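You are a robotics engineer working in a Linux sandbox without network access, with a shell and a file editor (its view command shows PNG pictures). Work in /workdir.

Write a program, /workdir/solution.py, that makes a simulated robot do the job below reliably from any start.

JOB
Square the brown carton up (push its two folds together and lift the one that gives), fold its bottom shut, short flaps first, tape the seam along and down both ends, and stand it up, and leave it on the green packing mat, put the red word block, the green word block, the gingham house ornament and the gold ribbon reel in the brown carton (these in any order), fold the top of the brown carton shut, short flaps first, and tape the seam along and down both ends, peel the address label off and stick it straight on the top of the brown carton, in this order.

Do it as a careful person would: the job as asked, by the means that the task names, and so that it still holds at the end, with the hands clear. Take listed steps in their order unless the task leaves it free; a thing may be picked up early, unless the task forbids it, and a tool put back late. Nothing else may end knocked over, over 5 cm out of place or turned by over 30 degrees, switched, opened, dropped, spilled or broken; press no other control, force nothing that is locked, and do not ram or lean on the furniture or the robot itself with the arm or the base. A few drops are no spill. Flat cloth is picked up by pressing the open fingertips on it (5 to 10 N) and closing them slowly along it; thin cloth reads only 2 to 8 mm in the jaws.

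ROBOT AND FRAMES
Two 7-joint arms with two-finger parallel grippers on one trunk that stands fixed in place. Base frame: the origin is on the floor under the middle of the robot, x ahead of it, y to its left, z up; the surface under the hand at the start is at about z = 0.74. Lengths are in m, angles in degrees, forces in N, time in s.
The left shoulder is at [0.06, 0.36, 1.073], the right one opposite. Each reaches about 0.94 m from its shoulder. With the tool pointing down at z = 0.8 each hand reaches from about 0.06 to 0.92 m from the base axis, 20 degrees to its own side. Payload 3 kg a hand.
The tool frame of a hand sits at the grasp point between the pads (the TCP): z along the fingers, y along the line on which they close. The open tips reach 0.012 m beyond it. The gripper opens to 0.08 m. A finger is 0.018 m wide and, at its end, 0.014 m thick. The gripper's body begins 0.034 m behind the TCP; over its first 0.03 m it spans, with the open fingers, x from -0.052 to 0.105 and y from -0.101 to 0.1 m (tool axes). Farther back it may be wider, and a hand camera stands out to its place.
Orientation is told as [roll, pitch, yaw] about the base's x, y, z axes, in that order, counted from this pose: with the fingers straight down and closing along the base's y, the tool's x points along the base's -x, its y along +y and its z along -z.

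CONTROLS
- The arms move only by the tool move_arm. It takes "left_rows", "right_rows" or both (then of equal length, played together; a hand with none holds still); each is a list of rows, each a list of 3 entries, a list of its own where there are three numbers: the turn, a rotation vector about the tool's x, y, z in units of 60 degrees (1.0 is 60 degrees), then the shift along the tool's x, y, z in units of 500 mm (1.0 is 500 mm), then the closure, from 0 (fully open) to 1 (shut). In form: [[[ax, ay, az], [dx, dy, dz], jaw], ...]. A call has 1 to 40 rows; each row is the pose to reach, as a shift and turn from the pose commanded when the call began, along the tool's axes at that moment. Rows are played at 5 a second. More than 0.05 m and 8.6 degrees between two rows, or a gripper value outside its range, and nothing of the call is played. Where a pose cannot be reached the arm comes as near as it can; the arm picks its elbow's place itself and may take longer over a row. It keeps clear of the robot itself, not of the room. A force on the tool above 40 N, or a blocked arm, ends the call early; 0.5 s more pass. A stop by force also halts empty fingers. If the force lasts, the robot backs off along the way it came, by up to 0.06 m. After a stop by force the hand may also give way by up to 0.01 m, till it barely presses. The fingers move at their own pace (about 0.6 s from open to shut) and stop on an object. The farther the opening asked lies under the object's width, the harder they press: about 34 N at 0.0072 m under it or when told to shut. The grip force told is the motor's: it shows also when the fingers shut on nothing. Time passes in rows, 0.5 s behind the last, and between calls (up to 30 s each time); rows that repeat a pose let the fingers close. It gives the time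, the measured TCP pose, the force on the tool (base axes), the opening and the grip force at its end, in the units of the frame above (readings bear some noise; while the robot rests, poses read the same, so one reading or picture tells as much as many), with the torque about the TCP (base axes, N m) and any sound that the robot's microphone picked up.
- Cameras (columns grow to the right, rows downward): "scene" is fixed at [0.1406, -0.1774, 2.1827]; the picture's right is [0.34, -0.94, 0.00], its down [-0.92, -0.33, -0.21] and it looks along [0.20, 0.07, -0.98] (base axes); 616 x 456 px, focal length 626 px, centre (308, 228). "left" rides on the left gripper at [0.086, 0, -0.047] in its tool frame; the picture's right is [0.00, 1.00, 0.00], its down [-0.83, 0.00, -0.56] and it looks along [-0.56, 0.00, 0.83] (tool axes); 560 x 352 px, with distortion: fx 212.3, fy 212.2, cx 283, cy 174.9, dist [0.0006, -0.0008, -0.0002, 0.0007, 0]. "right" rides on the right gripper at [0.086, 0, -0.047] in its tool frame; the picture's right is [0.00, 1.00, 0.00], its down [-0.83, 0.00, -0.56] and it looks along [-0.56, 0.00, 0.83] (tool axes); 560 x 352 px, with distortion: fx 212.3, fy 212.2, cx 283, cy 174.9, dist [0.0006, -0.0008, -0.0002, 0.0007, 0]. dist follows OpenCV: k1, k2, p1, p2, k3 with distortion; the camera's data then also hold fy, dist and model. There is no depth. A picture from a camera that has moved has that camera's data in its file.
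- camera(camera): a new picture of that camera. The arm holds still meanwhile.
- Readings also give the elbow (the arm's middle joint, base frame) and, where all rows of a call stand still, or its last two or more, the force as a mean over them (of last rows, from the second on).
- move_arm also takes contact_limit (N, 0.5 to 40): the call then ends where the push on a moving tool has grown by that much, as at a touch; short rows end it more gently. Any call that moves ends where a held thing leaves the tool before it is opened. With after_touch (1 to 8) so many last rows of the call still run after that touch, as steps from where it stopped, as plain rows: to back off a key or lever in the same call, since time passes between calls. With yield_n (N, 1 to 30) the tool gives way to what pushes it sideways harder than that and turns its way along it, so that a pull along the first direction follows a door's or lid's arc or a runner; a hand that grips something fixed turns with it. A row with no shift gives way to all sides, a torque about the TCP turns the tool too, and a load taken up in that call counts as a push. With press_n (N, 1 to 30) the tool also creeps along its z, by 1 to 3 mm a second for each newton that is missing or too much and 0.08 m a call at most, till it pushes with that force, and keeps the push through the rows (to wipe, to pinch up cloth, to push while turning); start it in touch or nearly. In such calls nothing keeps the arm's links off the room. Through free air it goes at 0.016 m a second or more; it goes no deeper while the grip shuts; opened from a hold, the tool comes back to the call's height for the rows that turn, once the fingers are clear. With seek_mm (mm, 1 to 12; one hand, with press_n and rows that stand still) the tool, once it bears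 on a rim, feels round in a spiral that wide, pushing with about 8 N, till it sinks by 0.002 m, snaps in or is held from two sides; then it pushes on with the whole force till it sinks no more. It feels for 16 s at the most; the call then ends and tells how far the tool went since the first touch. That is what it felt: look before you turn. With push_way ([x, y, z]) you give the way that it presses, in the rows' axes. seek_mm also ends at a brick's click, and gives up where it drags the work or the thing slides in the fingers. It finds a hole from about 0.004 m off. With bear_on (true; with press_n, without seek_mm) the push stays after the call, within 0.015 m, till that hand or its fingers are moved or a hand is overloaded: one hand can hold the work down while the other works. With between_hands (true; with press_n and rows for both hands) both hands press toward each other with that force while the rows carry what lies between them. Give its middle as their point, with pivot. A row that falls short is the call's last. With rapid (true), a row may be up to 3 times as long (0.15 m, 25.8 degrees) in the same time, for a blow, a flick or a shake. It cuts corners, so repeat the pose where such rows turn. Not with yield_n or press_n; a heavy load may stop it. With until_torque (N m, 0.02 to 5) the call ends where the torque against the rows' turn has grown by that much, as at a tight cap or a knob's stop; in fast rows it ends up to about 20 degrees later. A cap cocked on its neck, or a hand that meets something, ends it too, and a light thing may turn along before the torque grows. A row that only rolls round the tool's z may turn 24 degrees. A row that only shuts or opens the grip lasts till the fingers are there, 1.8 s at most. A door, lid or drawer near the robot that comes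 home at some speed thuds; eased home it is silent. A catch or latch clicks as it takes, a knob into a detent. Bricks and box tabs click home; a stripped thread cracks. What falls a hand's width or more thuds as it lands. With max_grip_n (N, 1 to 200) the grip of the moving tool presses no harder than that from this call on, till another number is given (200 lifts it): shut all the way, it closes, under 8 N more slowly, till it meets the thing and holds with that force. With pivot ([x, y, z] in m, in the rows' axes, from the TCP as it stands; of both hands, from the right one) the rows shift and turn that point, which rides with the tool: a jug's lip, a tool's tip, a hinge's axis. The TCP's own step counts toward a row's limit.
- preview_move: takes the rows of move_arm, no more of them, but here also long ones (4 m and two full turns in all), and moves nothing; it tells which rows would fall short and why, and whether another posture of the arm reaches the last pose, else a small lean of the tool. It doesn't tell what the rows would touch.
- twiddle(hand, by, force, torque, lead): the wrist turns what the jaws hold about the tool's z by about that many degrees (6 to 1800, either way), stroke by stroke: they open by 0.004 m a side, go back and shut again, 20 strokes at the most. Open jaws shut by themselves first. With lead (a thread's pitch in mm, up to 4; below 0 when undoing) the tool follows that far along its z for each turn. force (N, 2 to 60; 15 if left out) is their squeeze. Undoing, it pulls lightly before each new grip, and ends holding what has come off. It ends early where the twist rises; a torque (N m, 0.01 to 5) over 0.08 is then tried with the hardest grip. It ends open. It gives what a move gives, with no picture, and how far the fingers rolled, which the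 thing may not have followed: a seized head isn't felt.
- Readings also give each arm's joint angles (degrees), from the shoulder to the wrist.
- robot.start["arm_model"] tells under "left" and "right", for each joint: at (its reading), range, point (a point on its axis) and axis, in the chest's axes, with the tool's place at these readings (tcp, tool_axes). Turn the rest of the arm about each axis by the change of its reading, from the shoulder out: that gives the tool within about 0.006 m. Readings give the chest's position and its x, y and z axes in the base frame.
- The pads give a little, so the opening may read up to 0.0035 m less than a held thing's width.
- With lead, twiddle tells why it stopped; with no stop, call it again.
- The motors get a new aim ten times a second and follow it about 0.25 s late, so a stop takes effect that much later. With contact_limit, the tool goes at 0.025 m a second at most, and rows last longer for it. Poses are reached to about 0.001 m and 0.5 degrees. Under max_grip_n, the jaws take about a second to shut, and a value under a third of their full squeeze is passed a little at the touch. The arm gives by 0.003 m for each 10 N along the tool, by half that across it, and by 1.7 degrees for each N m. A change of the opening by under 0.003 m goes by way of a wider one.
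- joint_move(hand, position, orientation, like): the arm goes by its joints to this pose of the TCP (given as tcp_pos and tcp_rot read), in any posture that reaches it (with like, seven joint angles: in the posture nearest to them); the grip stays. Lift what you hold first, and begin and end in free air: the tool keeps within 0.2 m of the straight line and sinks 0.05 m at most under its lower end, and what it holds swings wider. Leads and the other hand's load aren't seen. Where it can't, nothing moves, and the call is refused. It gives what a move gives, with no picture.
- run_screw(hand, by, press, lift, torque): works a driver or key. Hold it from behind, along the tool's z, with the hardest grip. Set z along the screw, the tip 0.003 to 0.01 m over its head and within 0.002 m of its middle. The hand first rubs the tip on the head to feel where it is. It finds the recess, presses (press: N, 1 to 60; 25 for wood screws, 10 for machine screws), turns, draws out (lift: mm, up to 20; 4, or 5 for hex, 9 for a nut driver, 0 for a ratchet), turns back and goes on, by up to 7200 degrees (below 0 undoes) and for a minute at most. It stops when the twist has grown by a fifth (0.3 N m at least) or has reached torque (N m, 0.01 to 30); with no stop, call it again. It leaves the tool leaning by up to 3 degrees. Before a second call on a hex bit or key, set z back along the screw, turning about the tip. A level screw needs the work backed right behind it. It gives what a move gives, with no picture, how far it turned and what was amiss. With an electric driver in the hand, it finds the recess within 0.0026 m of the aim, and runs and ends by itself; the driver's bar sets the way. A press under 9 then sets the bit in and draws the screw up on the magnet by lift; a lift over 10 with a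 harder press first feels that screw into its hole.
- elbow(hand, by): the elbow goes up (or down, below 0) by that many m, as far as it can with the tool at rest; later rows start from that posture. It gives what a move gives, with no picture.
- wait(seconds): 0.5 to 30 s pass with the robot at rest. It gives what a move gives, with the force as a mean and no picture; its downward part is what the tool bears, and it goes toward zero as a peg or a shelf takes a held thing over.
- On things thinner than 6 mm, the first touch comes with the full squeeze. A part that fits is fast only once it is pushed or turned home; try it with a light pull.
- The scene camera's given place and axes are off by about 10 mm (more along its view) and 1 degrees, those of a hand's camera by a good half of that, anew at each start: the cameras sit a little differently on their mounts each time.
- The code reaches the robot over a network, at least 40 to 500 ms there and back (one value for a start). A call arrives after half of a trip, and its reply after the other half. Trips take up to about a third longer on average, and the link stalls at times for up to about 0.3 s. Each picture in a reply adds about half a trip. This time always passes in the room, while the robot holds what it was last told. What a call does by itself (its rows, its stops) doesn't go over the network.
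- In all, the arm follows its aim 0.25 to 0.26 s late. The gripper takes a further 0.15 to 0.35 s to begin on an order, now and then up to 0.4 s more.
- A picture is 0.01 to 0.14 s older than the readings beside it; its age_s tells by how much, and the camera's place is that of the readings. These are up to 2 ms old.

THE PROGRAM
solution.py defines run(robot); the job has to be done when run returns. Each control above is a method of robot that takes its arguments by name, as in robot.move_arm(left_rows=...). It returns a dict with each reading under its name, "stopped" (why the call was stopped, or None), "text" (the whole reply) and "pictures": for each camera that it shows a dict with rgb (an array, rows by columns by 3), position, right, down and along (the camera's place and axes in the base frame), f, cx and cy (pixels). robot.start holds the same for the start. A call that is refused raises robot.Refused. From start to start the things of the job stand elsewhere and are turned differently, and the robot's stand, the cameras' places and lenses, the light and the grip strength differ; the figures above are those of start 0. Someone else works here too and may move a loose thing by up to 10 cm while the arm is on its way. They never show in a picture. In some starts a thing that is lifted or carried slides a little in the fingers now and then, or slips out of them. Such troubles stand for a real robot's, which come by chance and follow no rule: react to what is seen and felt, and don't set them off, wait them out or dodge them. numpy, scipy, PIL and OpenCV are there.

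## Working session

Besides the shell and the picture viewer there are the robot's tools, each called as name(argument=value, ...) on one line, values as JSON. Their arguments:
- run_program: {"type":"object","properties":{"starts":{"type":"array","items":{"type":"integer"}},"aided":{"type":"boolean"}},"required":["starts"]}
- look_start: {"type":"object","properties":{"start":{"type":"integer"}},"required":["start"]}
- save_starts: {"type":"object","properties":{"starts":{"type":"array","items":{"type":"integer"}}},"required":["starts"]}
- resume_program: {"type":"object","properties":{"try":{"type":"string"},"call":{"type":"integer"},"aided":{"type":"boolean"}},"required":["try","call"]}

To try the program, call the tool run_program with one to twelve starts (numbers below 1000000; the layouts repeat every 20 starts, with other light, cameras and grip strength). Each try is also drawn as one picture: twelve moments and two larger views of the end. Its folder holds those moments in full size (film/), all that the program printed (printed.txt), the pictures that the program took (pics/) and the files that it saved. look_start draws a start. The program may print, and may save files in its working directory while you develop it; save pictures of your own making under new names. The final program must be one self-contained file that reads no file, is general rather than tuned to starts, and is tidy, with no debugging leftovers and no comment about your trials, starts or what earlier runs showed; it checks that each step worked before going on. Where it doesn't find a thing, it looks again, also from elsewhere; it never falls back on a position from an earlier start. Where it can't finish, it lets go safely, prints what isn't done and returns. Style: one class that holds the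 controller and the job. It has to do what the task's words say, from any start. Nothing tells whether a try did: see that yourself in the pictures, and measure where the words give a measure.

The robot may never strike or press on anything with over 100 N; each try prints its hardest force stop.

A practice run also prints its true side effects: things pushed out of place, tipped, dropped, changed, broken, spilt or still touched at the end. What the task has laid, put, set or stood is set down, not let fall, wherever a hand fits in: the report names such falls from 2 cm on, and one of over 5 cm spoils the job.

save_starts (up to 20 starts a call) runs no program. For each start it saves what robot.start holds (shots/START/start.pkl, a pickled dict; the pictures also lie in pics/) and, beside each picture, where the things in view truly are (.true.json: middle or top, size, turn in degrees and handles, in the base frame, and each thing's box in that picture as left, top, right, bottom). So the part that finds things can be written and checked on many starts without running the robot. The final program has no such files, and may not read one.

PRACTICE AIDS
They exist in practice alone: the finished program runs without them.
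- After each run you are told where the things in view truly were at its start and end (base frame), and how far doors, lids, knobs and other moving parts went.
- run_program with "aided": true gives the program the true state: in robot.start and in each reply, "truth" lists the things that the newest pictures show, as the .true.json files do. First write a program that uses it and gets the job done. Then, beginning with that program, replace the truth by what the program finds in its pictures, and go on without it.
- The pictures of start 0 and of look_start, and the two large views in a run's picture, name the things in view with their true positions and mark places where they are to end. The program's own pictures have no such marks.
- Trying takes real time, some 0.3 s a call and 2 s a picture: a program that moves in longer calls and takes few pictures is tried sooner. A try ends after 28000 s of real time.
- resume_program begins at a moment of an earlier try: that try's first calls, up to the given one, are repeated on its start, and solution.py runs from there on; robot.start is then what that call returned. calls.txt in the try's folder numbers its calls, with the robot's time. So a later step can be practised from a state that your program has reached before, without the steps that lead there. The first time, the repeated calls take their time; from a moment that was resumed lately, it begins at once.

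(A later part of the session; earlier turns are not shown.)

```bash
cd /workdir; cat src/p0*.py src/p1*.py
```

```text
"""Set up a flat carton, pack it, tape it shut and label it, with two arms."""
import itertools

import cv2
import numpy as np
from scipy import ndimage, optimize
from scipy.spatial.transform import Rotation

X, Y, Z = np.eye(3)
HANDS = ('left', 'right')
SIDE = {'left': -1, 'right': 1}
DOWN = np.diag([-1.0, 1.0, -1.0])
TABLE = 0.74

# The hand camera's place in the tool frame, and the axes (right, down, along)
# of the part of its picture that the fingers leave free.
LENS = np.array([0.086, 0.0, -0.047])
LENS_AXES = np.array([[0, 1, 0], [-0.914, 0, -0.407], [-0.407, 0, 0.914]]).T

# The carton: half its length and width over the walls, and its parts.
HALF_L, HALF_W = 0.1125, 0.078
FLAP, BOARD = 0.074, 0.003
LONG_HINGE, SHORT_HINGE = 0.051, 0.047
FLAT_L, FLAT_W, SLOT = 0.37, 0.248, 0.15
FLOOR = TABLE + 0.0075
LYING, UPENDED, UPRIGHT = TABLE + 0.078, TABLE + 0.126, TABLE + 0.0525  # heights of its centre
OPEN_END, SHUT_END = 0.125, 0.0525  # from its centre to an end
LONG, SHORT = True, False

# Where the hands squeeze its end walls: across and up from their middles, and the hands' pitch and tilts.
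PLAIN_HOLD = (0, 0.033, 0, (15, 15))
ROLL_HOLDS = ((-0.028, 0.05, -25, (38, 38)), (0.05, 0.025, 62, (38, 36)), (0.025, 0.053, 60, (38, 27)))

MAT = [(-0.16, -0.2), (0.16, -0.2), (0.16, 0.2), (-0.16, 0.2)]
HOUSE = [(-0.034, -0.025), (0.01, -0.025), (0.034, 0), (0.01, 0.025), (-0.034, 0.025)]
LABEL = [(-0.045, -0.03), (0.045, -0.03), (0.045, 0.03), (-0.045, 0.03)]
LABEL_HEIGHT = TABLE + 0.075

# The tape gun, in its own frame: the origin on the handle, x toward the nose, y toward the roll.
ROLLER = np.array([0.2415, -0.0305, 0.0])
GUN_GRIP, GUN_TILT, GUN_HEIGHT = 0.045, 25, TABLE + 0.029

# Joint angles from which the arms can roll the carton away from the robot or toward it.
ROLL_POSTURES = {90: {'left': [8, 15, 27, 137, 79, 26, -129], 'right': [4, 7, -6, 146, 60, 48, -140]},
                 -90: {'left': [12, 30, 15, 105, 50, 85, -66], 'right': [-3, 28, 0, 106, 33, 103, -86]}}

# The things to pack: length, width and height.
ITEMS = {
    'red word block': (0.085, 0.04, 0.036),
    'green word block': (0.085, 0.04, 0.036),
    'gingham house ornament': (0.068, 0.05, 0.022),
    'gold ribbon reel': (0.054, 0.054, 0.028),
}

# Where each goes in the carton, in this order. The hand has little room in there, and comes
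# with its camera away from the robot (0) or toward it (180). Seen from that side: along, across,
# height over the floor, the thing's roll and yaw, and the hand's pitch.
SLOTS = {
    'red word block': (180, -0.027, 0.003, 0.013, -18, 0, 28),
    'green word block': (0, -0.022, 0.003, 0.014, -10, 14, 24),
    'gingham house ornament': (0, 0.003, 0.003, 0.04, 0, 0, 16),
    'gold ribbon reel': (0, 0.0, 0.003, 0.062, 0, 0, 8),
}

# Each thing as rounded boxes in its own frame:
# x, y, half length, half width, radius, height.
SHAPES = {name: [(0, 0, a / 2, b / 2, 0, c)] for name, (a, b, c) in ITEMS.items()}
SHAPES['gold ribbon reel'] = [(0, 0, 0, 0, 0.027, 0.028)]
SHAPES['label feeder'] = [(0.038, 0, 0.059, 0.06, 0, 0.075), (0, 0, 0.045, 0.03, 0, 0.076)]
SHAPES['tape gun'] = [(0.005, 0, 0.06, 0.012, 0, 0.045), (0.155, -0.02, 0.095, 0.027, 0, 0.058),
                      (0.12, 0.026, 0, 0, 0.052, 0.058)]
SHAPES['open carton'] = [(0, 0, HALF_L + 0.055, HALF_W, 0, 0.153), (0, 0, HALF_L, HALF_W + 0.055, 0, 0.157)]

# Points on the outside of a hand, in the tool frame, without the fingers.
HAND_HULL = np.array(
    [(x, y, z) for x, z in ((-0.025, -0.036), (0.025, -0.036), (-0.025, -0.1)) for y in np.linspace(-0.102, 0.102, 9)]
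    + [(x, y, z) for x, z in ((-0.052, -0.04), (-0.052, -0.08), (0.05, -0.06), (0.075, -0.045),
                              (0.103, -0.035), (0.113, -0.06)) for y in (-0.02, 0.02)])


class Trouble(Exception):
    """A step did not work and the job cannot go on."""


def vec(*parts):
    return np.array(parts, float)


def unit(v):
    return np.asarray(v, float) / np.linalg.norm(v)


def cos(deg):
    return np.cos(np.radians(deg))


def sin(deg):
    return np.sin(np.radians(deg))


def heading(deg):
    return vec(cos(deg), sin(deg), 0)


def bearing(v):
    return np.degrees(np.arctan2(v[1], v[0]))


def wrap(deg, period=360):
    return (deg + period / 2) % period - period / 2


def level(p, z=0.0):
    return vec(p[0], p[1], z)


def turn(axis, deg):
    return Rotation.from_rotvec(unit(axis) * np.radians(deg)).as_matrix()


def axes(z, x):
    """The tool's axes with the fingers along z and the camera's side toward x."""
    z = unit(z)
    x = unit(x - z * (x @ z))
    return np.column_stack([x, np.cross(z, x), z])


def leaning(inward, tilt, camera=-1):
    """The hand leans back from `inward`; its camera is outside (-1) or inside (1)."""
    return axes(inward * sin(tilt) - Z * cos(tilt), camera * inward)


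def tip_edge(R, toward):
    """From the TCP to the edge of the fingertips that lies farthest `toward`."""
    return R @ vec(0.009 * np.clip(8 * (R[:, 0] @ toward), -1, 1), 0, 0.012)


def view_pose(eye, target, right):
    """The tool's pose at which its camera looks from `eye` at `target`."""
    along = unit(target - eye)
    right = unit(right - along * (right @ along))
    camera = np.column_stack([right, np.cross(along, right), along])
    R = Rotation.from_matrix(camera @ LENS_AXES.T).as_matrix()
    return eye - R @ LENS, R


def hand_points(p, R, jaw):
    gap = 0.04 * (1 - jaw)
    fingers = [(x, side * (gap + y), z) for x in (-0.009, 0.009) for side in (-1, 1)
               for y, z in ((0, 0.012), (0.014, 0.012), (0.02, -0.01), (0.026, -0.03))]
    return p + np.vstack([HAND_HULL, fingers]) @ R.T


def clearance(points, things):
    """The least distance of the points (last axis but one) from the things."""
    least = np.full(points.shape[:-1], 1.0)
    for name, (place, yaw) in things.items():
        a, b = (points - place) @ heading(yaw), (points - place) @ heading(yaw + 90)
        for x, y, half_x, half_y, radius, height in SHAPES[name]:
            dx, dy = abs(a - x) - half_x, abs(b - y) - half_y
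            aside = np.hypot(np.maximum(dx, 0), np.maximum(dy, 0)) + np.minimum(np.maximum(dx, dy), 0)
            least = np.minimum(least, np.maximum(aside - radius, points[..., 2] - TABLE - height))
    return least.min(axis=-1)


def ramp(value, low, high):
    return np.clip((value - low) / (high - low), 0, 1)


def blur(image, sigma):
    return cv2.GaussianBlur(image, (0, 0), sigma)


def box(x0, x1, y0, y1):
    return [(x0, y0), (x1, y0), (x1, y1), (x0, y1)]


def ring(radius, x=0.0, y=0.0):
    return [(x + radius * cos(a), y + radius * sin(a)) for a in range(0, 360, 15)]


def along_rims(polygons, spacing):
    """Points spread along the sides of closed polygons, and the sides' direction at each."""
    starts = polygons.reshape(-1, 3)
    sides = np.roll(polygons, -1, axis=-2).reshape(-1, 3) - starts
    lengths = np.linalg.norm(sides, axis=1)
    counts = np.maximum(np.round(lengths / spacing), 1).astype(int)
    side = np.repeat(np.arange(len(sides)), counts)
    share = (np.arange(len(side)) - (np.cumsum(counts) - counts)[side] + 0.5) / counts[side]
    return starts[side] + sides[side] * share[:, None], (sides / lengths[:, None])[side]


def project(view, points):
    """The picture's columns and rows of the points."""
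    local = (points - view['eye']).astype(np.float32) @ view['axes'].astype(np.float32)
    depth = np.maximum(local[..., 2], 0.01)
    return view['cx'] + view['f'] * local[..., 0] / depth, view['cy'] + view['fy'] * local[..., 1] / depth


def sample(view, cue, points, sigma=0.0):
    """One of a view's maps at the points; 0 outside the picture."""
    if (cue, sigma) not in view:
        view[cue, sigma] = blur(view[cue], sigma) if sigma else view[cue]
    columns, rows = (np.atleast_2d(part).astype(np.float32) for part in project(view, points))
    return cv2.remap(view[cue, sigma], columns, rows, cv2.INTER_LINEAR).reshape(points.shape[:-1])


def unhidden(eye, points, faces):
    """Which points none of the rectangular faces hides from the eye."""
    corner, a, b = faces[:, 0], faces[:, 1] - faces[:, 0], faces[:, 3] - faces[:, 0]
    normal = np.cross(a, b)
    bases = np.linalg.inv(np.stack([a, b, normal / np.linalg.norm(normal, axis=1, keepdims=True)], axis=1))
    near, far = (eye - corner)[:, None] @ bases, (points - corner[:, None]) @ bases
    behind = (near[..., 2] * far[..., 2] < 0) & (abs(far[..., 2]) > 0.004)
    spots = near + (far - near) * near[..., 2:] / (near[..., 2:] - far[..., 2:] + 1e-12)
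    return ~(behind & (abs(spots[..., :2] - 0.5) < 0.505).all(axis=2)).any(axis=0)


def reframed(view, source, target):
    """The view as it would be if the camera had moved along with a pose from `source` to `target`."""
    T = target[1] @ source[1].T
    return {**view, 'eye': target[0] + T @ (view['eye'] - source[0]), 'axes': T @ view['axes']}


# A probe is (cue, points, weights): it scores the weighted sum of that map of a view at the points.

def area(cue, points, weight):
    return [(cue, points, np.full(len(points), weight / max(len(points), 1)))]


def contrast(cue, points, outward, gap, weight):
    return area(cue, points - gap * outward, weight) + area(cue, points + gap * outward, -weight)


def edges(view, points, ways, weight):
    (u0, v0), (u1, v1) = project(view, points), project(view, points + 0.002 * ways)
    angle = 2 * np.arctan2(u1 - u0, v0 - v1)
    weight /= max(len(points), 1)
    return [('edge cos', points, weight * np.cos(angle)), ('edge sin', points, weight * np.sin(angle))]


def outline(view, place, yaw, shape, top, spacing, foot=None):
    """Points on a prism's outline, its direction there and the way out of it.

    Given a `foot`, the sides that face the camera count as part of the prism.
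    """
    points, ways = along_rims(np.array([level(p, top) for p in shape]) @ turn(Z, yaw).T + level(place), spacing)
    outward = np.cross(ways, Z)
    if foot is not None:
        points[((view['eye'] - points) * outward).sum(axis=1) > 0, 2] = foot
    return points, ways, outward
class Packer:
    """The controller of the two arms, and the job."""

    def __init__(self, robot):
        self.robot = robot
        self.read = dict(robot.start)
        self.aim = {hand: self.pose(hand) for hand in HANDS}
        self.jaw = {hand: 0.0 for hand in HANDS}
        self.sounds = ''
        self.mount = {hand: np.zeros(6) for hand in HANDS}
        self.things = {}
        self.gun_like = self.mat = self.gun_home = self.gun_weight = self.carried = None
        # The carton: its centre, the way of its length (from the left hand to the right), the angles by
        # which the flaps of the working end are folded in, and the distance of the other end.
        self.centre = self.u = None
        self.flaps = {(long, hand): 0 for long in (LONG, SHORT) for hand in HANDS}
        self.depth = OPEN_END

    # ------------------------------------------------------------ controller

    def call(self, control, **args):
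        reply = getattr(self.robot, control)(**args)
        self.read.update(reply)
        self.sounds += ' '.join(line for line in reply['text'].split('\n') if 'heard' in line)
        return reply

    def pose(self, hand):
        R = Rotation.from_euler('xyz', self.read[hand + '_tcp_rot'], degrees=True).as_matrix()
        return vec(*self.read[hand + '_tcp_pos']), R @ DOWN

    def force(self, hand):
        """The mean force on the tool over the still rows that ended the last call."""
        return vec(*self.read[hand + '_mean force'])

    def move(self, left=None, right=None, speed=0.22, spin=40, still=0, **options):
        """Takes the hands through waypoints (position, axes[, jaw]), both in step."""
        paths = {hand: [path] if isinstance(path, tuple) else list(path)
                 for hand, path in zip(HANDS, (left, right)) if path is not None}
        rows = {hand: [] for hand in paths}
        last = {hand: (*self.aim[hand], self.jaw[hand]) for hand in paths}
        for points in zip(*paths.values()):
            goal = {hand: (*point, last[hand][2])[:3] for hand, point in zip(paths, points)}
            twist = {h: Rotation.from_matrix(last[h][1].T @ goal[h][1]).as_rotvec() for h in paths}
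            seconds = max(max(np.linalg.norm(goal[h][0] - last[h][0]) / speed,
                              np.degrees(np.linalg.norm(twist[h])) / spin) for h in paths)
            count = max(1, int(np.ceil(5 * seconds - 1e-6)))
            for hand in paths:
                (p, R, _), (q, _, jaw) = last[hand], goal[hand]
                rows[hand] += [(p + (q - p) * k, R @ Rotation.from_rotvec(twist[hand] * k).as_matrix(), jaw)
                               for k in np.arange(1, count + 1) / count]
            last = goal
        for hand in paths:
            rows[hand] += rows[hand][-1:] * still
        total = len(rows[hand])
        for part in np.array_split(np.arange(total), -(-total // 40)):
            reply = self.play({hand: [rows[hand][i] for i in part] for hand in paths}, options)
            if reply['stopped']:
                break
        return reply

    def play(self, rows, options):
        args = {}
        for hand, poses in rows.items():
            p0, R0 = self.aim[hand]
            args[hand + '_rows'] = [
                [(Rotation.from_matrix(R0.T @ R).as_rotvec(degrees=True) / 60).tolist(),
                 (R0.T @ (p - p0) / 0.5).tolist(), float(jaw)] for p, R, jaw in poses]
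        reply = self.call('move_arm', **args, **options)
        short = 'out of reach' in reply['text']
        for hand, poses in rows.items():
            self.aim[hand], self.jaw[hand] = poses[-1][:2], poses[-1][2]
            if reply['stopped'] or short or 'press_n' in options:
                p, R = self.pose(hand)
                give = R.T @ vec(*reply[hand + '_contact_force']) * vec(0.00015, 0.00015, 0.0003)
                self.aim[hand] = p - R @ give, R
        if short:
            raise Trouble('a pose is out of reach')
        if reply['stopped'] and 'contact_limit' not in options:
            raise Trouble('a move was stopped: ' + reply['stopped'])
        return reply

    def move_one(self, hand, path, **options):
        return self.move(**{hand: path}, **options)

    def move_both(self, place, steps, **options):
        """Takes each hand through place(hand, *step) for all steps."""
        return self.move(*([place(hand, *step) for step in steps] for hand in HANDS), **options)

    def shifted(self, hand, by):
        p, R = self.aim[hand]
        return p + by, R

    def grip(self, hand, jaw, **options):
        self.move_one(hand, (*self.aim[hand], jaw), still=2, **options)
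        return self.read[hand + '_grip_width']

    def swing(self, hand, pose, like=None):
        """Goes through free air by the joints, into the posture nearest to `like`."""
        p, R = pose[:2]
        rpy = Rotation.from_matrix(R @ DOWN).as_euler('xyz', degrees=True)
        if like is None:
            azimuth = bearing(p - 0.21 * R[:, 2] - vec(0.06, -0.36 * SIDE[hand], 0))
            yaw = wrap(bearing(-R[:, 0]) - 50 * SIDE[hand]) + 50 * SIDE[hand]
            like = [SIDE[hand] * azimuth, 15, 0, 125, 0, 50, SIDE[hand] * (azimuth - yaw)]
        try:
            reply = self.call('joint_move', hand=hand, position=p.tolist(), orientation=rpy.tolist(),
                              like=[float(q) for q in like])
        except self.robot.Refused as refusal:
            raise Trouble('the %s arm cannot get there: %s' % (hand, refusal))
        self.aim[hand] = self.pose(hand) if reply['stopped'] else (p, R)
        if reply['stopped']:
            raise Trouble('a move was stopped: ' + reply['stopped'])

    def free_height(self):
        """The height at which a hand passes over all that is on the table."""
        return (TABLE + 0.05 if self.centre is None else self.centre[2]) + 0.185

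    def rise(self, *hands):
        """Lifts the hands to the free height, draws each a little to its own side and opens the empty ones."""
        paths = {}
        for hand in hands:
            p, R = self.aim[hand]
            p = level(p, max(p[2], self.free_height()))
            paths[hand] = [(p, R), (p - SIDE[hand] * 0.05 * Y, R, float(self.jaw[hand] == 1))]
        self.move(**paths)

    def hover(self, place, step, postures=None):
        """Swings both hands to over place(hand, *step), well apart, and takes them there."""
        goal = {hand: place(hand, *step) for hand in HANDS}
        over = {hand: (level(p, max(p[2], self.free_height())), R, jaw) for hand, (p, R, jaw) in goal.items()}
        for hand in sorted(HANDS, key=lambda h: SIDE[h] * (goal[h][0] - self.aim[h][0])[1]):
            p, R, _ = over[hand]
            self.swing(hand, (p - SIDE[hand] * 0.06 * Y, R), postures and postures[hand])
        self.move(**{hand: [over[hand], goal[hand]] for hand in HANDS})

    def lower(self, place, steps):
        """Takes both hands down beside the carton, feeling for anything in the way."""
        if self.move_both(place, steps, contact_limit=9)['stopped']:
            raise Trouble('something is in the way of the hands')

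    def rest_pose(self, hand):
        return vec(0.45, self.mat[1] + (0.42 if hand == 'left' else -0.36), 1.08), DOWN

    def park(self, hand):
        if np.linalg.norm(self.aim[hand][0] - self.rest_pose(hand)[0]) > 0.01:
            self.swing(hand, self.rest_pose(hand))
```

```bash
cd /workdir; cat src/p2.py
```

```text
    # ---------------------------------------------------------------- seeing

    def picture(self, hand):
        """A view of a hand's camera: its place and maps of the cues by which things are found."""
        shot = self.call('camera', camera=hand)['pictures'][hand]
        lens = np.array([[shot['f'], 0, shot['cx']], [0, shot['fy'], shot['cy']], [0, 0, 1]])
        rgb = cv2.undistort(shot['rgb'], lens, vec(*shot['dist']))
        log = np.log(blur(rgb.astype(np.float32), 0.6) + 6)
        red, yellow, light = log[..., 0] - log[..., 1], log[..., 1] - log[..., 2], log[..., 1]
        wood = (abs(red - 0.25) < 0.2) & (abs(yellow - 0.34) < 0.16)
        if wood.any():
            red, yellow, light = (part - np.median(part[wood]) for part in (red, yellow, light))
        across, down = (cv2.Sobel(log, cv2.CV_32F, k, 1 - k) / 8 for k in (1, 0))
        xx, yy, xy = ((a * b).sum(axis=2) for a, b in ((across, across), (down, down), (across, down)))
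        pale = ramp(yellow, -0.06, -0.18)
        maps = {
            'green': ramp(red, -0.12, -0.5) * ramp(yellow - red, -0.02, 0.12),
            'red': ramp(red, 0.08, 0.55) * ramp(yellow, 0.02, -0.12),
            'pale': pale * ramp(red, -0.55, -0.35),
            'foreign': np.maximum(pale, ramp(red, -0.12, -0.4)),
            'white': pale * ramp(light, -0.15, 0.3) * ramp(red, -0.5, -0.35) * ramp(red, 0.15, 0),
            'dark': ramp(light, -0.2, -0.8),
            'bright': ramp(light, -1.1, 0.5),
            'busy': ramp(np.sqrt(np.maximum(blur(light ** 2, 3) - blur(light, 3) ** 2, 0)), 0.08, 0.2),
            'edge cos': (xx - yy) / (xx + yy + 0.004),
            'edge sin': 2 * xy / (xx + yy + 0.004),
        }
        rows, columns = np.indices(light.shape)
        aside = abs(columns - shot['cx'])
        fingers = (rows > 228) & (aside > 45) & (aside < 130 + rows - 228) | (rows > 325)
        view = {cue: np.where(fingers & (self.jaw[hand] == 0), 0, image).astype(np.float32)
                for cue, image in {**maps, 'seen': 1}.items()}
        view.update({key: shot[key] for key in ('f', 'fy', 'cx', 'cy')}, hand=hand,
                    given=(vec(*shot['position']), np.column_stack([shot[k] for k in ('right', 'down', 'along')])))
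        return self.mounted(view, self.mount[hand])

    @staticmethod
    def mounted(view, error):
        """The view with its camera's given place corrected by a shift and a turn."""
        eye, camera = view['given']
        view.update(eye=eye + camera @ error[:3], axes=camera @ Rotation.from_rotvec(error[3:]).as_matrix())
        return view

    @staticmethod
    def rate(views, model, place, yaw, step, shifts=np.zeros((1, 3))):
        """How well the model matches the views, for each shift of its place."""
        total, count = np.zeros((2, len(shifts)))
        for view in views:
            seen = sample(view, 'seen', level(place, TABLE + 0.04) + shifts, 12) ** 4
            count += seen
            sigma = round(max(0.6, 0.55 * step * view['f'] / np.linalg.norm(view['eye'] - level(place, TABLE))), 1)
            for cue, points, weights in model(view, place, yaw, max(step, 0.002)):
                if len(points):
                    total += seen * (sample(view, cue, points + shifts[:, None], sigma) @ weights)
        return total / np.maximum(count, 1)

    def fit(self, views, model, place, yaw, reach, swing, radius, step=0.006):
        """Searches place and yaw, from coarse to fine; returns them with the score of the match."""
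        while True:
            count, notch = int(np.ceil(reach / step)), np.degrees(step / radius)
            shifts = np.array([(x, y, 0) for x in range(-count, count + 1) for y in range(-count, count + 1)]) * step
            yaws = yaw + notch * np.arange(-np.ceil(swing / notch), np.ceil(swing / notch) + 1)
            scores = np.array([self.rate(views, model, place, angle, step, shifts) for angle in yaws])
            k, j = np.unravel_index(scores.argmax(), scores.shape)
            place, yaw = place + shifts[j], wrap(yaws[k])
            if step < 0.0008:
                return place, yaw, scores[k, j]
            reach, swing, step = 1.3 * step, min(swing, 1.3 * notch), step / 3

    @staticmethod
    def mat_model(view, place, yaw, gap):
        points, _, outward = outline(view, place, yaw, MAT, TABLE, 0.02)
        return contrast('green', points, outward, gap, 1)

    @staticmethod
    def flat_model(view, place, yaw, gap):
        shape = box(-FLAT_L / 2, FLAT_L / 2, -FLAT_W / 2, FLAT_W / 2)
        points, ways, outward = outline(view, place, yaw, shape, TABLE + 0.007, 0.02)
        u, v = heading(yaw), heading(yaw + 90)
        slots = level(place + u * (SLOT - FLAT_L / 2), TABLE + 0.01) + np.outer(np.r_[-12:-5, 6:13] * 0.0097, v)
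        return (edges(view, points, ways, 1) + contrast('foreign', points, outward, gap, -0.5)
                + area('foreign', points - 0.03 * outward, -1) + edges(view, slots, v, 0.3)
                + area('dark', slots, 0.4) + area('dark', np.vstack([slots + 0.012 * u, slots - 0.012 * u]), -0.4))

    @staticmethod
    def item_model(name):
        length, width, height = ITEMS[name]
        shape = (ring(0.027) if 'reel' in name else HOUSE if 'house' in name
                 else box(-length / 2, length / 2, -width / 2, width / 2))

        def model(view, place, yaw, gap):
            top = TABLE + height
            points, ways, outward = outline(view, place, yaw, shape, top, 0.006, TABLE if 'block' in name else None)
            inner = outline(view, place, yaw, np.array(shape) * 0.5, top, 0.008)[0]
            probes = edges(view, points, ways, 0.5)
            if 'block' in name:
                colour, other = ('red', 'green') if 'red' in name else ('green', 'red')
                light, dark = (level(place, top) + 0.0125 * np.array(squares) @ turn(Z, yaw).T for squares in (
                    [(x, 0, 0) for x in (-2, 0, 2)], [(x, y, 0) for x in (-3, -1, 1, 3) for y in (-1, 1)]))
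                return (probes + contrast(colour, points, outward, gap, 0.8) + area(colour, dark, 0.5)
                        + area(colour, light, -0.5) + area(other, dark, -1.5)
                        + area('bright', light, 1.5) + area('bright', dark, -1.5))
            probes += contrast('pale', points, outward, gap, 1)
            if 'reel' in name:
                return probes + area('white', points - 0.0045 * outward, 0.7) + area('foreign', inner, -1)
            return (probes + area('red', inner, -1.5) + area('green', inner, -1)
                    + area('busy', inner, 0.5) + area('pale', inner, 0.4))
        return model

    @staticmethod
    def gun_model(view, place, yaw, gap):
        probes = []
        for shape, top, foot in ((box(-0.048, 0.073, -0.01, 0.01), 0.042, TABLE + 0.016),
                                 (ring(0.036, 0.13, 0.026), 0.054, None)):
            points, _, outward = outline(view, place, yaw, shape, TABLE + top, 0.006, foot)
            probes += contrast('red', points, outward, gap, 0.5)
        return probes

    @staticmethod
    def label_model(view, place, yaw, gap):
        """The label on its feeder; the yaw runs from its free end to the feeder."""
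        points, ways, outward = outline(view, place, yaw, LABEL, LABEL_HEIGHT, 0.006)
        feeder = outline(view, place, yaw, box(0, 0.085, -0.045, 0.045), LABEL_HEIGHT, 0.015)[0][:-6]
        return contrast('white', points, outward, gap, 1) + edges(view, points, ways, 0.4) + area('dark', feeder, 0.5)

    def carton_faces(self, flaps):
        """The corners of the carton's walls and flaps, in its own frame, its working end up."""
        faces = []
        for (long, hand), angle in flaps.items():
            inward, along = -SIDE[hand] * (Y if long else X), (X if long else Y)
            half, out, hinge = (HALF_L, HALF_W, LONG_HINGE) if long else (HALF_W, HALF_L, SHORT_HINGE)
            foot, middle = (Z * z - inward * (out - BOARD / 2) for z in (-self.depth, hinge))
            tip = middle + FLAP * (Z * cos(angle) + inward * sin(angle))
            for a, b, reach in ((foot, middle, half - 0.001), (middle, tip, half - (0.003 if long else 0.006))):
                faces.append([a - along * reach, a + along * reach, b + along * reach, b - along * reach])
        if self.depth == SHUT_END:
            faces.append([(x, y, -self.depth) for x, y in box(-HALF_L, HALF_L, -HALF_W, HALF_W)])
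        return np.array(faces) @ turn(X, -90 if self.centre[2] == LYING else 0).T + Z * self.centre[2]

    def carton_model(self, flaps):
        shape = self.carton_faces(flaps)

        def model(view, place, yaw, gap):
            faces = shape @ turn(Z, yaw).T + level(place)
            points, ways = along_rims(faces, 0.01)
            inner = along_rims(0.8 * faces + 0.2 * faces.mean(axis=1, keepdims=True), 0.02)[0]
            free = unhidden(view['eye'], points, faces)
            inner = inner[unhidden(view['eye'], inner, faces)]
            return edges(view, points[free], ways[free], free.sum() / 250) + area('foreign', inner, -0.7)
        return model

    def calibrate(self, views, middle, yaw):
        """Finds how the cameras really sit, from the mat's rim where the flat carton leaves it free."""
        rim, _, outward = outline(None, np.zeros(3), 0, MAT, TABLE, 0.004)
        local = abs((self.mat + rim - middle) @ turn(Z, yaw))
        free = (local[:, 0] > FLAT_L / 2 + 0.015) | (local[:, 1] > FLAT_W / 2 + 0.015)
        steps = np.arange(-0.016, 0.0161, 0.0005)
        marks = []
        for view in views:
            strips = (self.mat + rim)[:, None] + steps[:, None] * outward[:, None]
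            green = sample(view, 'green', strips)
            good = (free & (green[:, :6].min(axis=1) > 0.6) & (green[:, -6:].max(axis=1) < 0.2)
                    & (sample(view, 'seen', strips).min(axis=1) > 0.99) & (abs(np.diff(green)).sum(axis=1) < 1.3))
            found = self.mat + rim + outward * (steps[0] + 0.0005 * (green.sum(axis=1, keepdims=True) - 0.5))
            marks.append((view, (found[good] - view['eye']) @ view['axes'], good))

        def misses(x):
            parts = [x[:12] * np.tile([0.1] * 3 + [0.05] * 3, 2)]
            for view, rays, good in marks:
                self.mounted(view, x[:6] if view['hand'] == 'left' else x[6:12])
                rays = rays @ view['axes'].T
                spots = view['eye'] + rays * (TABLE - view['eye'][2]) / rays[:, 2:]
                off = (spots - level(x[12:14])) @ turn(Z, np.degrees(x[14])) - rim[good]
                parts.append((off * outward[good]).sum(axis=1) - x[15])
            return np.concatenate(parts)

        x = np.r_[self.mount['left'], self.mount['right'], self.mat[:2], 0, 0]
        for scale in (0.003, 0.0005):
            x = optimize.least_squares(misses, x, loss='cauchy', f_scale=scale, x_scale=0.01).x
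        self.mount, self.mat = {'left': x[:6], 'right': x[6:12]}, level(x[12:14])
        return np.median(abs(misses(x)))


    def look(self, hand, eye, target):
        self.swing(hand, view_pose(eye, target, Y))
        return self.picture(hand)

    def survey(self):
        """Looks over the table with both hands, calibrates their cameras and finds all things."""
        def around(hand, yaw, x, y, z):
            out = -SIDE[hand] * Y
            return view_pose(self.mat + X * x + out * y + Z * (TABLE + z),
                             self.mat + X * 0.02 + out * (y - 0.11) + Z * TABLE, heading(90 + SIDE[hand] * yaw))

        for hand, y in zip(HANDS, (0.09, -0.37)):
            self.swing(hand, view_pose(vec(0.42, y, 1.2), vec(0.51, 0.85 * y - 0.02, TABLE), Y))
        views = [self.picture(hand) for hand in HANDS]
        self.mat, _, score = self.fit(views, self.mat_model, vec(0.52, -0.16, 0), 0, 0.16, 0, 0.2, 0.01)
        if score < 0.08:
            raise Trouble('the packing mat is not seen')
        flat = self.fit(views, self.flat_model, self.mat, 0, 0.18, 180, 0.2, 0.01)[:2]
        for step in ((70, -0.02, 0.27, 0.36), (0, -0.12, 0.19, 0.34), (-70, 0.04, 0.2, 0.38)):
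            self.move_both(around, [step])
            views += [self.picture(hand) for hand in HANDS]
        if min(self.calibrate(views, *flat) for _ in range(2)) > 0.001:
            raise Trouble('the views of the packing mat do not agree')
        for hand in HANDS:
            self.park(hand)
        self.find('tape gun', self.mat + vec(-0.04, -0.34, 0), views[1::6])
        for name in ('label feeder', *ITEMS):
            self.find(name, self.mat + vec(0.1, 0.32, 0), views[0::2])

    def match(self, name, views, near, reach):
        """Notes where a thing is near a place, if the views show it there; tells whether they do."""
        least = {'tape gun': 0.45, 'label feeder': 0.95}.get(name, 1.1)
        if name == 'tape gun':
            place, yaw, score = self.fit(views, self.gun_model, near, 0, reach, 70, 0.12)
        elif name == 'label feeder':
            place, yaw, score = self.fit(views, self.label_model, near, 0, reach, 70, 0.05)
        else:
            swing = 0 if 'reel' in name else 180 if 'house' in name else 90
            place, yaw, score = self.fit(views, self.item_model(name), near, 0, reach, swing, 0.04)
        if score > least:
            self.things[name] = place, yaw
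        return score > least

    def find(self, name, near, views=()):
        """Finds a thing in the given views, else from over `near`, else from places around it."""
        if views and self.match(name, views, near, 0.26):
            return
        hand = 'right' if name == 'tape gun' else 'left'
        for x, y in ((0, 0), (-0.1, 0.06), (0.1, -0.06), (-0.1, -0.14), (0.1, 0.1), (0, -0.3)):
            target = level(near + vec(x + 0.07 * (hand == 'right'), -y * SIDE[hand], 0), TABLE)
            eye = vec(np.clip(target[0] - 0.03, 0.33, 0.55), target[1], max(TABLE + 0.32, self.free_height() + 0.06))
            if self.match(name, [self.look(hand, eye, target)], level(target), 0.2):
                return
        raise Trouble('the %s is not seen' % name)

    def follow(self, name, hand, pose):
        """Looks once more from where the hand is, and moves a pose along with the thing."""
        place, yaw = self.things[name]
        if self.match(name, [self.picture(hand)], place, 0.12):
            twist = 0 if 'reel' in name else wrap(self.things[name][1] - yaw, 180)
            if np.linalg.norm(self.things[name][0] - place) < 0.012 and abs(twist) < 8:
                T = turn(Z, twist)
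                return (self.things[name][0] + T @ (pose[0] - place), T @ pose[1], *pose[2:])
        raise Trouble('the %s is not where it was' % name)

    def look_at(self, target, attempt=0):
        """Views of a place from the free hands; each further attempt is from elsewhere."""
        back, aside, up = ((0.12, 0.17, 0.25), (0.02, 0.2, 0.3), (0.16, 0.14, 0.32))[attempt]
        return [self.look(hand, target + vec(-back, -SIDE[hand] * aside, up), target)
                for hand in HANDS if self.jaw[hand] < 1]

    def find_flat(self):
        for attempt in range(3):
            views = self.look_at(level(self.mat, TABLE + 0.08), attempt)
            middle, yaw, score = self.fit(views, self.flat_model, self.mat, 0, 0.2, 180, 0.2, 0.01)
            if score > 0.75:
                return middle, yaw
        raise Trouble('the flat carton is not seen')

    def fit_carton(self, views, reach, swing, spans):
        """The carton's place, yaw and flap angles that match the views best, and their score."""
        flaps = dict(self.flaps)
        place, yaw, score = self.fit(views, self.carton_model(flaps), level(self.centre), bearing(self.u),
                                     reach, swing, 0.13)
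        for step in (0.004, 0.002):
            for flap in flaps:
                angles = self.flaps[flap] + np.arange(-spans[flap[0]], spans[flap[0]] + 1, step * 750)
                flaps[flap] = max(angles, key=lambda angle: self.rate(
                    views, self.carton_model({**flaps, flap: angle}), place, yaw, step)[0])
            place, yaw, score = self.fit(views, self.carton_model(flaps), place, yaw, 2 * step, 400 * step, 0.13, step)
        return score, place, yaw, flaps

    def find_carton(self, long=9, short=9):
        """Finds the carton, with its long and short flaps within these angles of where they should be."""
        for attempt in range(3):
            views = self.look_at(self.centre + 0.05 * Z, attempt)
            score, place, yaw, flaps = max((self.fit_carton(views, reach, swing, {LONG: long, SHORT: short})
                                            for reach, swing in ((0.012, 5), (0.12, 25))), key=lambda fit: fit[0])
            if score > 0.25:
                self.centre, self.u, self.flaps = level(place, self.centre[2]), heading(yaw), flaps
                return views
        raise Trouble('the carton is not seen as it should be')
```

```bash
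cd /workdir; cat src/p3.py src/p4.py
```

```text
    # -------------------------------------------------------------- squaring

    @staticmethod
    def fold_pose(hand, u, angle, radius=0.148):
        """A hand's pose, from the flat carton's middle, with the end walls raised by `angle`.

        The left fingers are the stop at the left fold. They push the carton along as the
        right fold comes up, and take their fold up a little to make room for the camera.
        """
        slide = np.interp(angle, [8, 78], [0, 0.09])
        if hand == 'left':
            R = leaning(u, np.interp(angle, [46, 86], [0, 38]))
            lift = np.interp(angle, [40, 86], [0, 0.036])
            tip = u * (slide - FLAT_L / 2 + lift / 12) + Z * (TABLE + 0.003 + lift)
            return tip - tip_edge(R, u), R, 0.65
        R = leaning(-u, 10, camera=1)
        hinge = u * (slide + FLAT_L / 2 - SLOT) + Z * (TABLE + 0.003)
        return hinge + radius * (u * cos(angle) + Z * sin(angle)) - tip_edge(R, -u), R, 0.65

    def flat_room(self, middles, yaw, far):
        """How near the flat carton comes to things, to the line x = far or to the table's edge."""
        steps = np.linspace(-0.5, 0.5, 25)
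        rim = np.array([(a * FLAT_L, b * FLAT_W, TABLE) for k in steps
                        for a, b in ((k, -0.5), (k, 0.5), (-0.5, k), (0.5, k))])
        points = middles[..., None, :] + rim @ turn(Z, yaw).T
        return np.minimum.reduce([clearance(points, self.things), far - points[..., 0].max(axis=-1),
                                  middles[..., 0] - self.mat[0] + 0.1])

    def plan_drag(self, middle, yaw):
        """Waypoints (middle, yaw) to the place with most room for squaring."""
        far = max(self.mat[0] + 0.25, middle[0] + (FLAT_L * abs(cos(yaw)) + FLAT_W * abs(sin(yaw))) / 2 + 0.006)
        spots = self.mat + np.array([(x, y, 0) for x in np.arange(-0.06, 0.11, 0.01)
                                     for y in np.arange(-0.12, 0.09, 0.01)])
        goals = []
        for goal_yaw in range(-120, -69, 5):
            room = np.minimum(self.flat_room(spots, goal_yaw, far) + 0.01,
                              self.squaring_room(spots, heading(goal_yaw)))
            cost = (0.0001 * abs(goal_yaw + 90) + 0.03 * np.linalg.norm(spots - self.mat + 0.03 * Y, axis=1)
                    + 0.1 * np.maximum(0.47 - spots[:, 0], 0) - np.minimum(room, 0.022))
            wrist = np.degrees(np.arctan2(spots[:, 1] + 0.34, spots[:, 0] - 0.06)) - goal_yaw
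            cost += 0.003 * np.maximum(wrist - 136, 0)
            goals += [(cost[k], spots[k], yaw + wrap(goal_yaw - yaw)) for k in np.argsort(cost)[:100]]
        need = min(self.flat_room(middle, yaw, far) - 0.002, 0.01)
        detours = np.array(sorted(((x, y, 0) for x in np.arange(-0.1, 0.101, 0.02)
                                   for y in np.arange(-0.1, 0.101, 0.02)), key=np.linalg.norm))
        for _, goal, goal_yaw in sorted(goals, key=lambda g: g[0]):
            def way(k, detour):
                return middle + (goal - middle) * k + detour * sin(180 * k), yaw + (goal_yaw - yaw) * k
            free = detours
            for k in np.linspace(1, 0, 13):
                if len(free):
                    free = free[self.flat_room(*way(k, free), far) >= need]
            if len(free):
                return [way(k, free[0]) for k in np.linspace(0, 1, 13)]
        raise Trouble('there is no room to square the carton')

    def squaring_room(self, middles, u):
        points = []
        for hand in HANDS:
            p, R, jaw = self.fold_pose(hand, u, 2)
            points.append(hand_points(p + u * SIDE[hand] * 0.012, R, jaw))
            points += [hand_points(*self.fold_pose(hand, u, angle)) for angle in (25, 50, 70, 86)]
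        return clearance(middles[..., None, :] + np.vstack(points), self.things)

    def drag_flat(self, way):
        """Slides the flat carton along the waypoints under the open fingertips of both hands."""
        mean = (way[0][1] + way[-1][1]) / 2

        def place(hand, middle, yaw, z):
            wrist = yaw - mean + wrap(mean + 90 - 60 * SIDE[hand], 180) + 60 * SIDE[hand]
            return level(middle + SIDE[hand] * 0.115 * heading(yaw + stagger), z), turn(Z, wrist) @ DOWN, 0.0

        costs = {}
        for stagger in (-45, -30, -15, 0, 15, 30, 45):
            poses = [place(hand, *step, TABLE + 0.02) for hand in HANDS for step in way]
            near = min(np.linalg.norm(p[:2] - (0.06, -0.36)) for p, _, _ in poses)
            room = clearance(np.vstack([hand_points(*pose) for pose in poses]), self.things)
            askew = max(abs(wrap(yaw + stagger + 90)) for _, yaw in way)
            costs[stagger] = 0.0002 * askew + 0.5 * max(0.34 - near, 0) - min(room, 0.012)
        stagger = min(costs, key=costs.get)
        self.hover(place, (*way[0], TABLE + 0.032))
        depth = {}
        for hand in HANDS:
            if not self.move_one(hand, place(hand, *way[0], TABLE + 0.015), contact_limit=3)['stopped']:
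                raise Trouble('the flat carton is not under the hand')
            depth[hand] = self.pose(hand)[0][2] - 0.0015
        self.move_both(lambda hand, middle, yaw: place(hand, middle, yaw, depth[hand]), way, speed=0.06, spin=15)
        self.rise(*HANDS)

    def square_up(self):
        self.centre = None
        middle, yaw = self.find_flat()
        for _ in range(5):
            way = self.plan_drag(middle, yaw)
            goal, goal_yaw = way[-1]
            room = self.squaring_room(goal, heading(goal_yaw))
            if room < 0.008 and not self.gun_home:
                self.take_gun()
                self.return_gun(aside=0.04)
            elif (np.linalg.norm(goal - middle) < 0.035 and abs(wrap(goal_yaw - yaw)) < 12
                  and self.squaring_room(middle, heading(yaw)) > min(room - 0.004, 0.012)):
                break
            else:
                self.drag_flat(way)
            middle, yaw = self.find_flat()
        self.raise_walls(middle, heading(yaw))
        self.find_carton()

    def raise_walls(self, middle, u):
        """Pushes the folds together, lifts the right one and bends the creases past square."""
        def place(hand, angle, radius=SLOT, out=0.0, up=0.0):
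            p, R, jaw = self.fold_pose(hand, u, angle, radius)
            return middle + p + u * SIDE[hand] * out + Z * up, R, jaw

        self.hover(place, (2, SLOT, 0.012, 0.03))
        self.lower(place, [(2, SLOT, 0.012)])
        self.move_both(place, [(2,)], speed=0.03, still=3)
        radius, angle = SLOT, 2.0
        for _ in range(14):
            push = self.force('right') @ u
            if push > 13.5:
                break
            radius -= np.clip((15 - push) * 0.0005, 0.0005, 0.003)
            self.move(right=place('right', angle, radius), speed=0.03, still=3)
        else:
            raise Trouble('the folds of the flat carton were not felt')

        hands = HANDS
        while angle < 150:
            push = self.force('right') @ (u * cos(angle) + Z * sin(angle))
            if angle > 120 and self.force('right') @ (u * sin(angle) - Z * cos(angle)) > 6:
                break
            radius += np.clip((push - np.interp(angle, [10, 30, 65, 80, 92, 125], [16, 12, 12, 17, 15, 4])) * 0.0003,
                              -0.002, 0.002)
            if not 0.125 < radius < 0.165:
                raise Trouble('the fold slipped off the fingertips')
            angle += 2 if angle < 14 or angle > 126 else 4
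            self.move(**{hand: place(hand, angle, radius) for hand in hands}, speed=0.04, still=3)
            if angle >= 86 and len(hands) == 2:
                hands = ('right',)
                self.move(left=self.shifted('left', -0.012 * u), speed=0.02)
                p, R = self.aim['left']
                self.move(left=[(p + 0.06 * Z - 0.03 * u, R), (p + 0.2 * Z - 0.18 * u, leaning(u, 10))], speed=0.15)
                self.move(right=self.aim['right'], still=3)
        self.move(right=[place('right', a, radius + out) for a, out in
                         ((angle - 8, 0.001), (115, 0.002), (100, 0.005), (90, 0.012), (85, 0.06))], speed=0.06)
        self.u = u
        self.centre = level(middle + u * (0.09 - FLAT_L / 2 + HALF_L), LYING)
        self.rise(*HANDS)

    # ------------------------------------------------- carrying and folding

    @staticmethod
    def squeeze_pose(hand, u, hold, rolled=0.0, out=0.0):
        """A hand's pose on its end wall, from the carton's centre, after a roll about its length."""
        across, up, pitch, tilts = hold
        inward = -SIDE[hand] * u
        T = turn(-u, rolled)
        R = T @ turn(-u, pitch) @ leaning(inward, tilts[hand == 'right'])
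        tip = T @ (np.cross(Z, u) * across + Z * up) - inward * (HALF_L + out)
        return tip - R @ vec(-0.009, 0, 0.012), R, 0.72 if pitch else 0.5

    def carry(self, goal, goal_yaw, hold=PLAIN_HOLD, roll=0):
        """Squeezes the end walls between the hands, rolls the carton about its length and sets it down."""
        start, yaw = self.centre, bearing(self.u)

        def place(hand, k, z, out, upright=False):
            u = heading(yaw + wrap(goal_yaw - yaw) * k)
            p, R, jaw = self.squeeze_pose(hand, u, hold, roll * k, out)
            if upright:
                R = turn(u, hold[2] + roll * k) @ R
            return level(start + (goal - start) * k, z) + p, R, jaw

        self.hover(place, (0, start[2] + 0.11, 0.025, roll > 0), ROLL_POSTURES.get(roll))
        self.lower(place, [(0, start[2] + 0.06, 0.025), (0, start[2], 0.016)])
        self.move_both(place, [(0, start[2], -0.003)], speed=0.03, still=3)
        if min(self.force(hand) @ self.u * SIDE[hand] for hand in HANDS) < 1.5:
            raise Trouble('the carton is not between the hands')
        high = TABLE + 0.16 if roll else start[2] + 0.012
        self.move_both(place, [(0, high, -0.003)], speed=0.1)
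        self.move_both(place, [(k, high, -0.003) for k in np.linspace(0, 1, 13)[1:]], speed=0.1, spin=25)
        self.move_both(place, [(1, goal[2] + 0.008, -0.003)], speed=0.08)
        self.move_both(place, [(1, goal[2] - 0.001, -0.003)], speed=0.02, still=2)
        self.move_both(place, [(1, goal[2], 0.016)], speed=0.04)
        self.move_both(place, [(1, goal[2] + 0.06, 0.025), (1, goal[2] + 0.12, 0.025, True)], speed=0.15)
        self.centre, self.u = goal, heading(goal_yaw)
        if roll < 0:
            self.depth, self.flaps = SHUT_END, dict.fromkeys(self.flaps, 0)
        self.rise(*HANDS)
        self.find_carton()

    def spot(self, wish, yaw, holds=(), margin=(0.025, 0.055)):
        """The place nearest to `wish` where the carton and the hands that hold it are clear of things.

        `holds` lists (height of the centre, hold, rolled) for the hands' poses.
        """
        half = vec(HALF_L + margin[0], HALF_W + margin[1], 0)
        points = [np.array([(a, b, 0) for k in np.linspace(-1, 1, 21) for a, b in
                            ((k, -1), (k, 1), (-1, k), (1, k))]) * half @ turn(Z, yaw).T + Z * (TABLE + 0.02)]
        points += [Z * z + hand_points(*self.squeeze_pose(hand, heading(yaw), hold, rolled, 0.016))
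                   for z, hold, rolled in holds for hand in HANDS]
        shifts = np.array([(a, b, 0) for a in np.arange(-0.04, 0.051, 0.005) for b in np.arange(-0.13, 0.08, 0.005)])
        room = clearance(level(wish) + shifts[:, None] + np.vstack(points), self.things)
        cost = np.linalg.norm(shifts * (1.5, 1, 0), axis=1) - 10 * np.minimum(room, 0.012)
        return wish + shifts[cost.argmin()]

    def roll_over(self, hold, roll, goal):
        """Rolls the carton a quarter turn, and sets it down near `goal`."""
        start = self.spot(vec(0.49, -0.14, self.centre[2]), -90, [(self.centre[2], hold, 0)])
        if np.linalg.norm(start - self.centre) > 0.012 or abs(wrap(bearing(self.u) + 90)) > 6:
            self.carry(start, -90, (0, 0.045 if self.centre[2] == LYING else 0.033, 0, (10, 6)))
        self.carry(self.spot(goal, -90, [(goal[2], hold, roll)]), -90, hold, roll)

    def hinge(self, long, inward):
        """The middle of the upper hinge of the long or short flap that folds `inward`."""
        if long:
            return self.centre + Z * LONG_HINGE - inward * (HALF_W - BOARD / 2)
        return self.centre + Z * SHORT_HINGE - inward * (HALF_L - BOARD / 2)

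    def angles(self, long):
        return [self.flaps[long, hand] for hand in HANDS]

    def see_flaps(self, long, expected):
        """The angles at which two flaps have come to rest."""
        self.flaps.update({(long, hand): expected for hand in HANDS})
        self.find_carton(*((48, 9) if long else (9, 48)))
        return self.angles(long)

    def spread(self, long):
        """Bends two flaps outward, each with the inner one of two open fingers."""
        def place(hand, angle, gap=0.0, up=0.0):
            inward = -SIDE[hand] * (np.cross(Z, self.u) if long else self.u)
            R = leaning(-SIDE[hand] * self.u, 12) if long else axes(-Z, -np.cross(Z, self.u))
            R = turn(np.cross(inward, Z), 14) @ R
            along, back = Z * cos(angle) + inward * sin(angle), Z * sin(angle) - inward * cos(angle)
            corner = self.hinge(long, inward) + along * 0.055 - back * (BOARD / 2 + gap)
            finger = R[:, 1] * np.sign(R[:, 1] @ inward) * 0.04
            return corner - tip_edge(R, back) - finger + Z * up, R, 0.0

        first = max(self.angles(long))
        if first < -33:
            return
        self.hover(place, (first, 0.016, 0.05))
        self.lower(place, [(first, 0.016)])
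        self.move_both(place, [(a,) for a in np.linspace(first, -88, 12)[1:]], speed=0.06)
        self.call('wait', seconds=3)
        self.move_both(place, [(-65,), (-45,), (-25, 0, 0.01), (-20, 0, 0.05)], speed=0.12)
        self.rise(*HANDS)
        if max(self.see_flaps(long, -46)) > -33:
            raise Trouble('the flaps do not stay open')

    def flap_pose(self, hand, long, angle, gap=0.0, up=0.0):
        """A hand's pose with its open fingertips on the outside of its flap, folded in by `angle`."""
        inward = -SIDE[hand] * (np.cross(Z, self.u) if long else self.u)
        tilt = np.interp(angle, [0, 60], [20, 35]) if long else np.interp(angle, [60, 120], [8, 0])
        reach = (np.interp(angle, [48, 65], [0.056, 0.04]) if long
                 else np.interp(angle, [0, 70, 110, 160], [0.055, 0.052, 0.038, 0.034]))
        R, slope = leaning(inward, tilt), max(angle, -tilt)
        normal = inward * cos(slope) - Z * sin(slope)
        point = (self.hinge(long, inward) + FLAP * (Z * cos(angle) + inward * sin(angle))
                 - (FLAP - reach) * (Z * cos(slope) + inward * sin(slope)))
        return point - normal * (BOARD / 2 + gap) - tip_edge(R, normal) + Z * up, R, 0.3

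    def fold(self, long):
        """Folds two flaps in, each hand from its own side, and holds them till their creases have set."""
        def place(hand, *step):
            return self.flap_pose(hand, long, *step)

        first, last = min(self.angles(long)), 90 if long else 162
        self.hover(place, (first, 0.02, 0.05))
        self.lower(place, [(first, 0.02)])
        self.move_both(place, [(a,) for a in np.linspace(first, last, int(last - first) // 9 + 2)], speed=0.05)
        self.call('wait', seconds=5)
        back = [(70,), (50,), (35, 0.005), (30, 0.02, 0.03)] if long else [(140,), (120,), (100,), (90, 0, 0.01)]
        self.move_both(place, back, speed=0.1)
        self.rise(*HANDS)
        if min(self.see_flaps(long, 46 if long else 90)) < (35 if long else 82):
            raise Trouble('the flaps spring back too far')

    def fold_shut(self):
        """Folds the short flaps, turns the carton to where it can be taped, and folds the long ones."""
        def turn_to(yaw):
            holds = [(UPRIGHT, PLAIN_HOLD, 0)] if self.centre[2] == UPRIGHT else []
            self.carry(self.spot(vec(0.54, -0.13, self.centre[2]), yaw, holds, (0.03, 0.02)), yaw)

        if bearing(self.u) < -125:
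            turn_to(-90)
        self.spread(LONG)
        self.fold(SHORT)
        turn_to(-145)
        self.fold(LONG)
```

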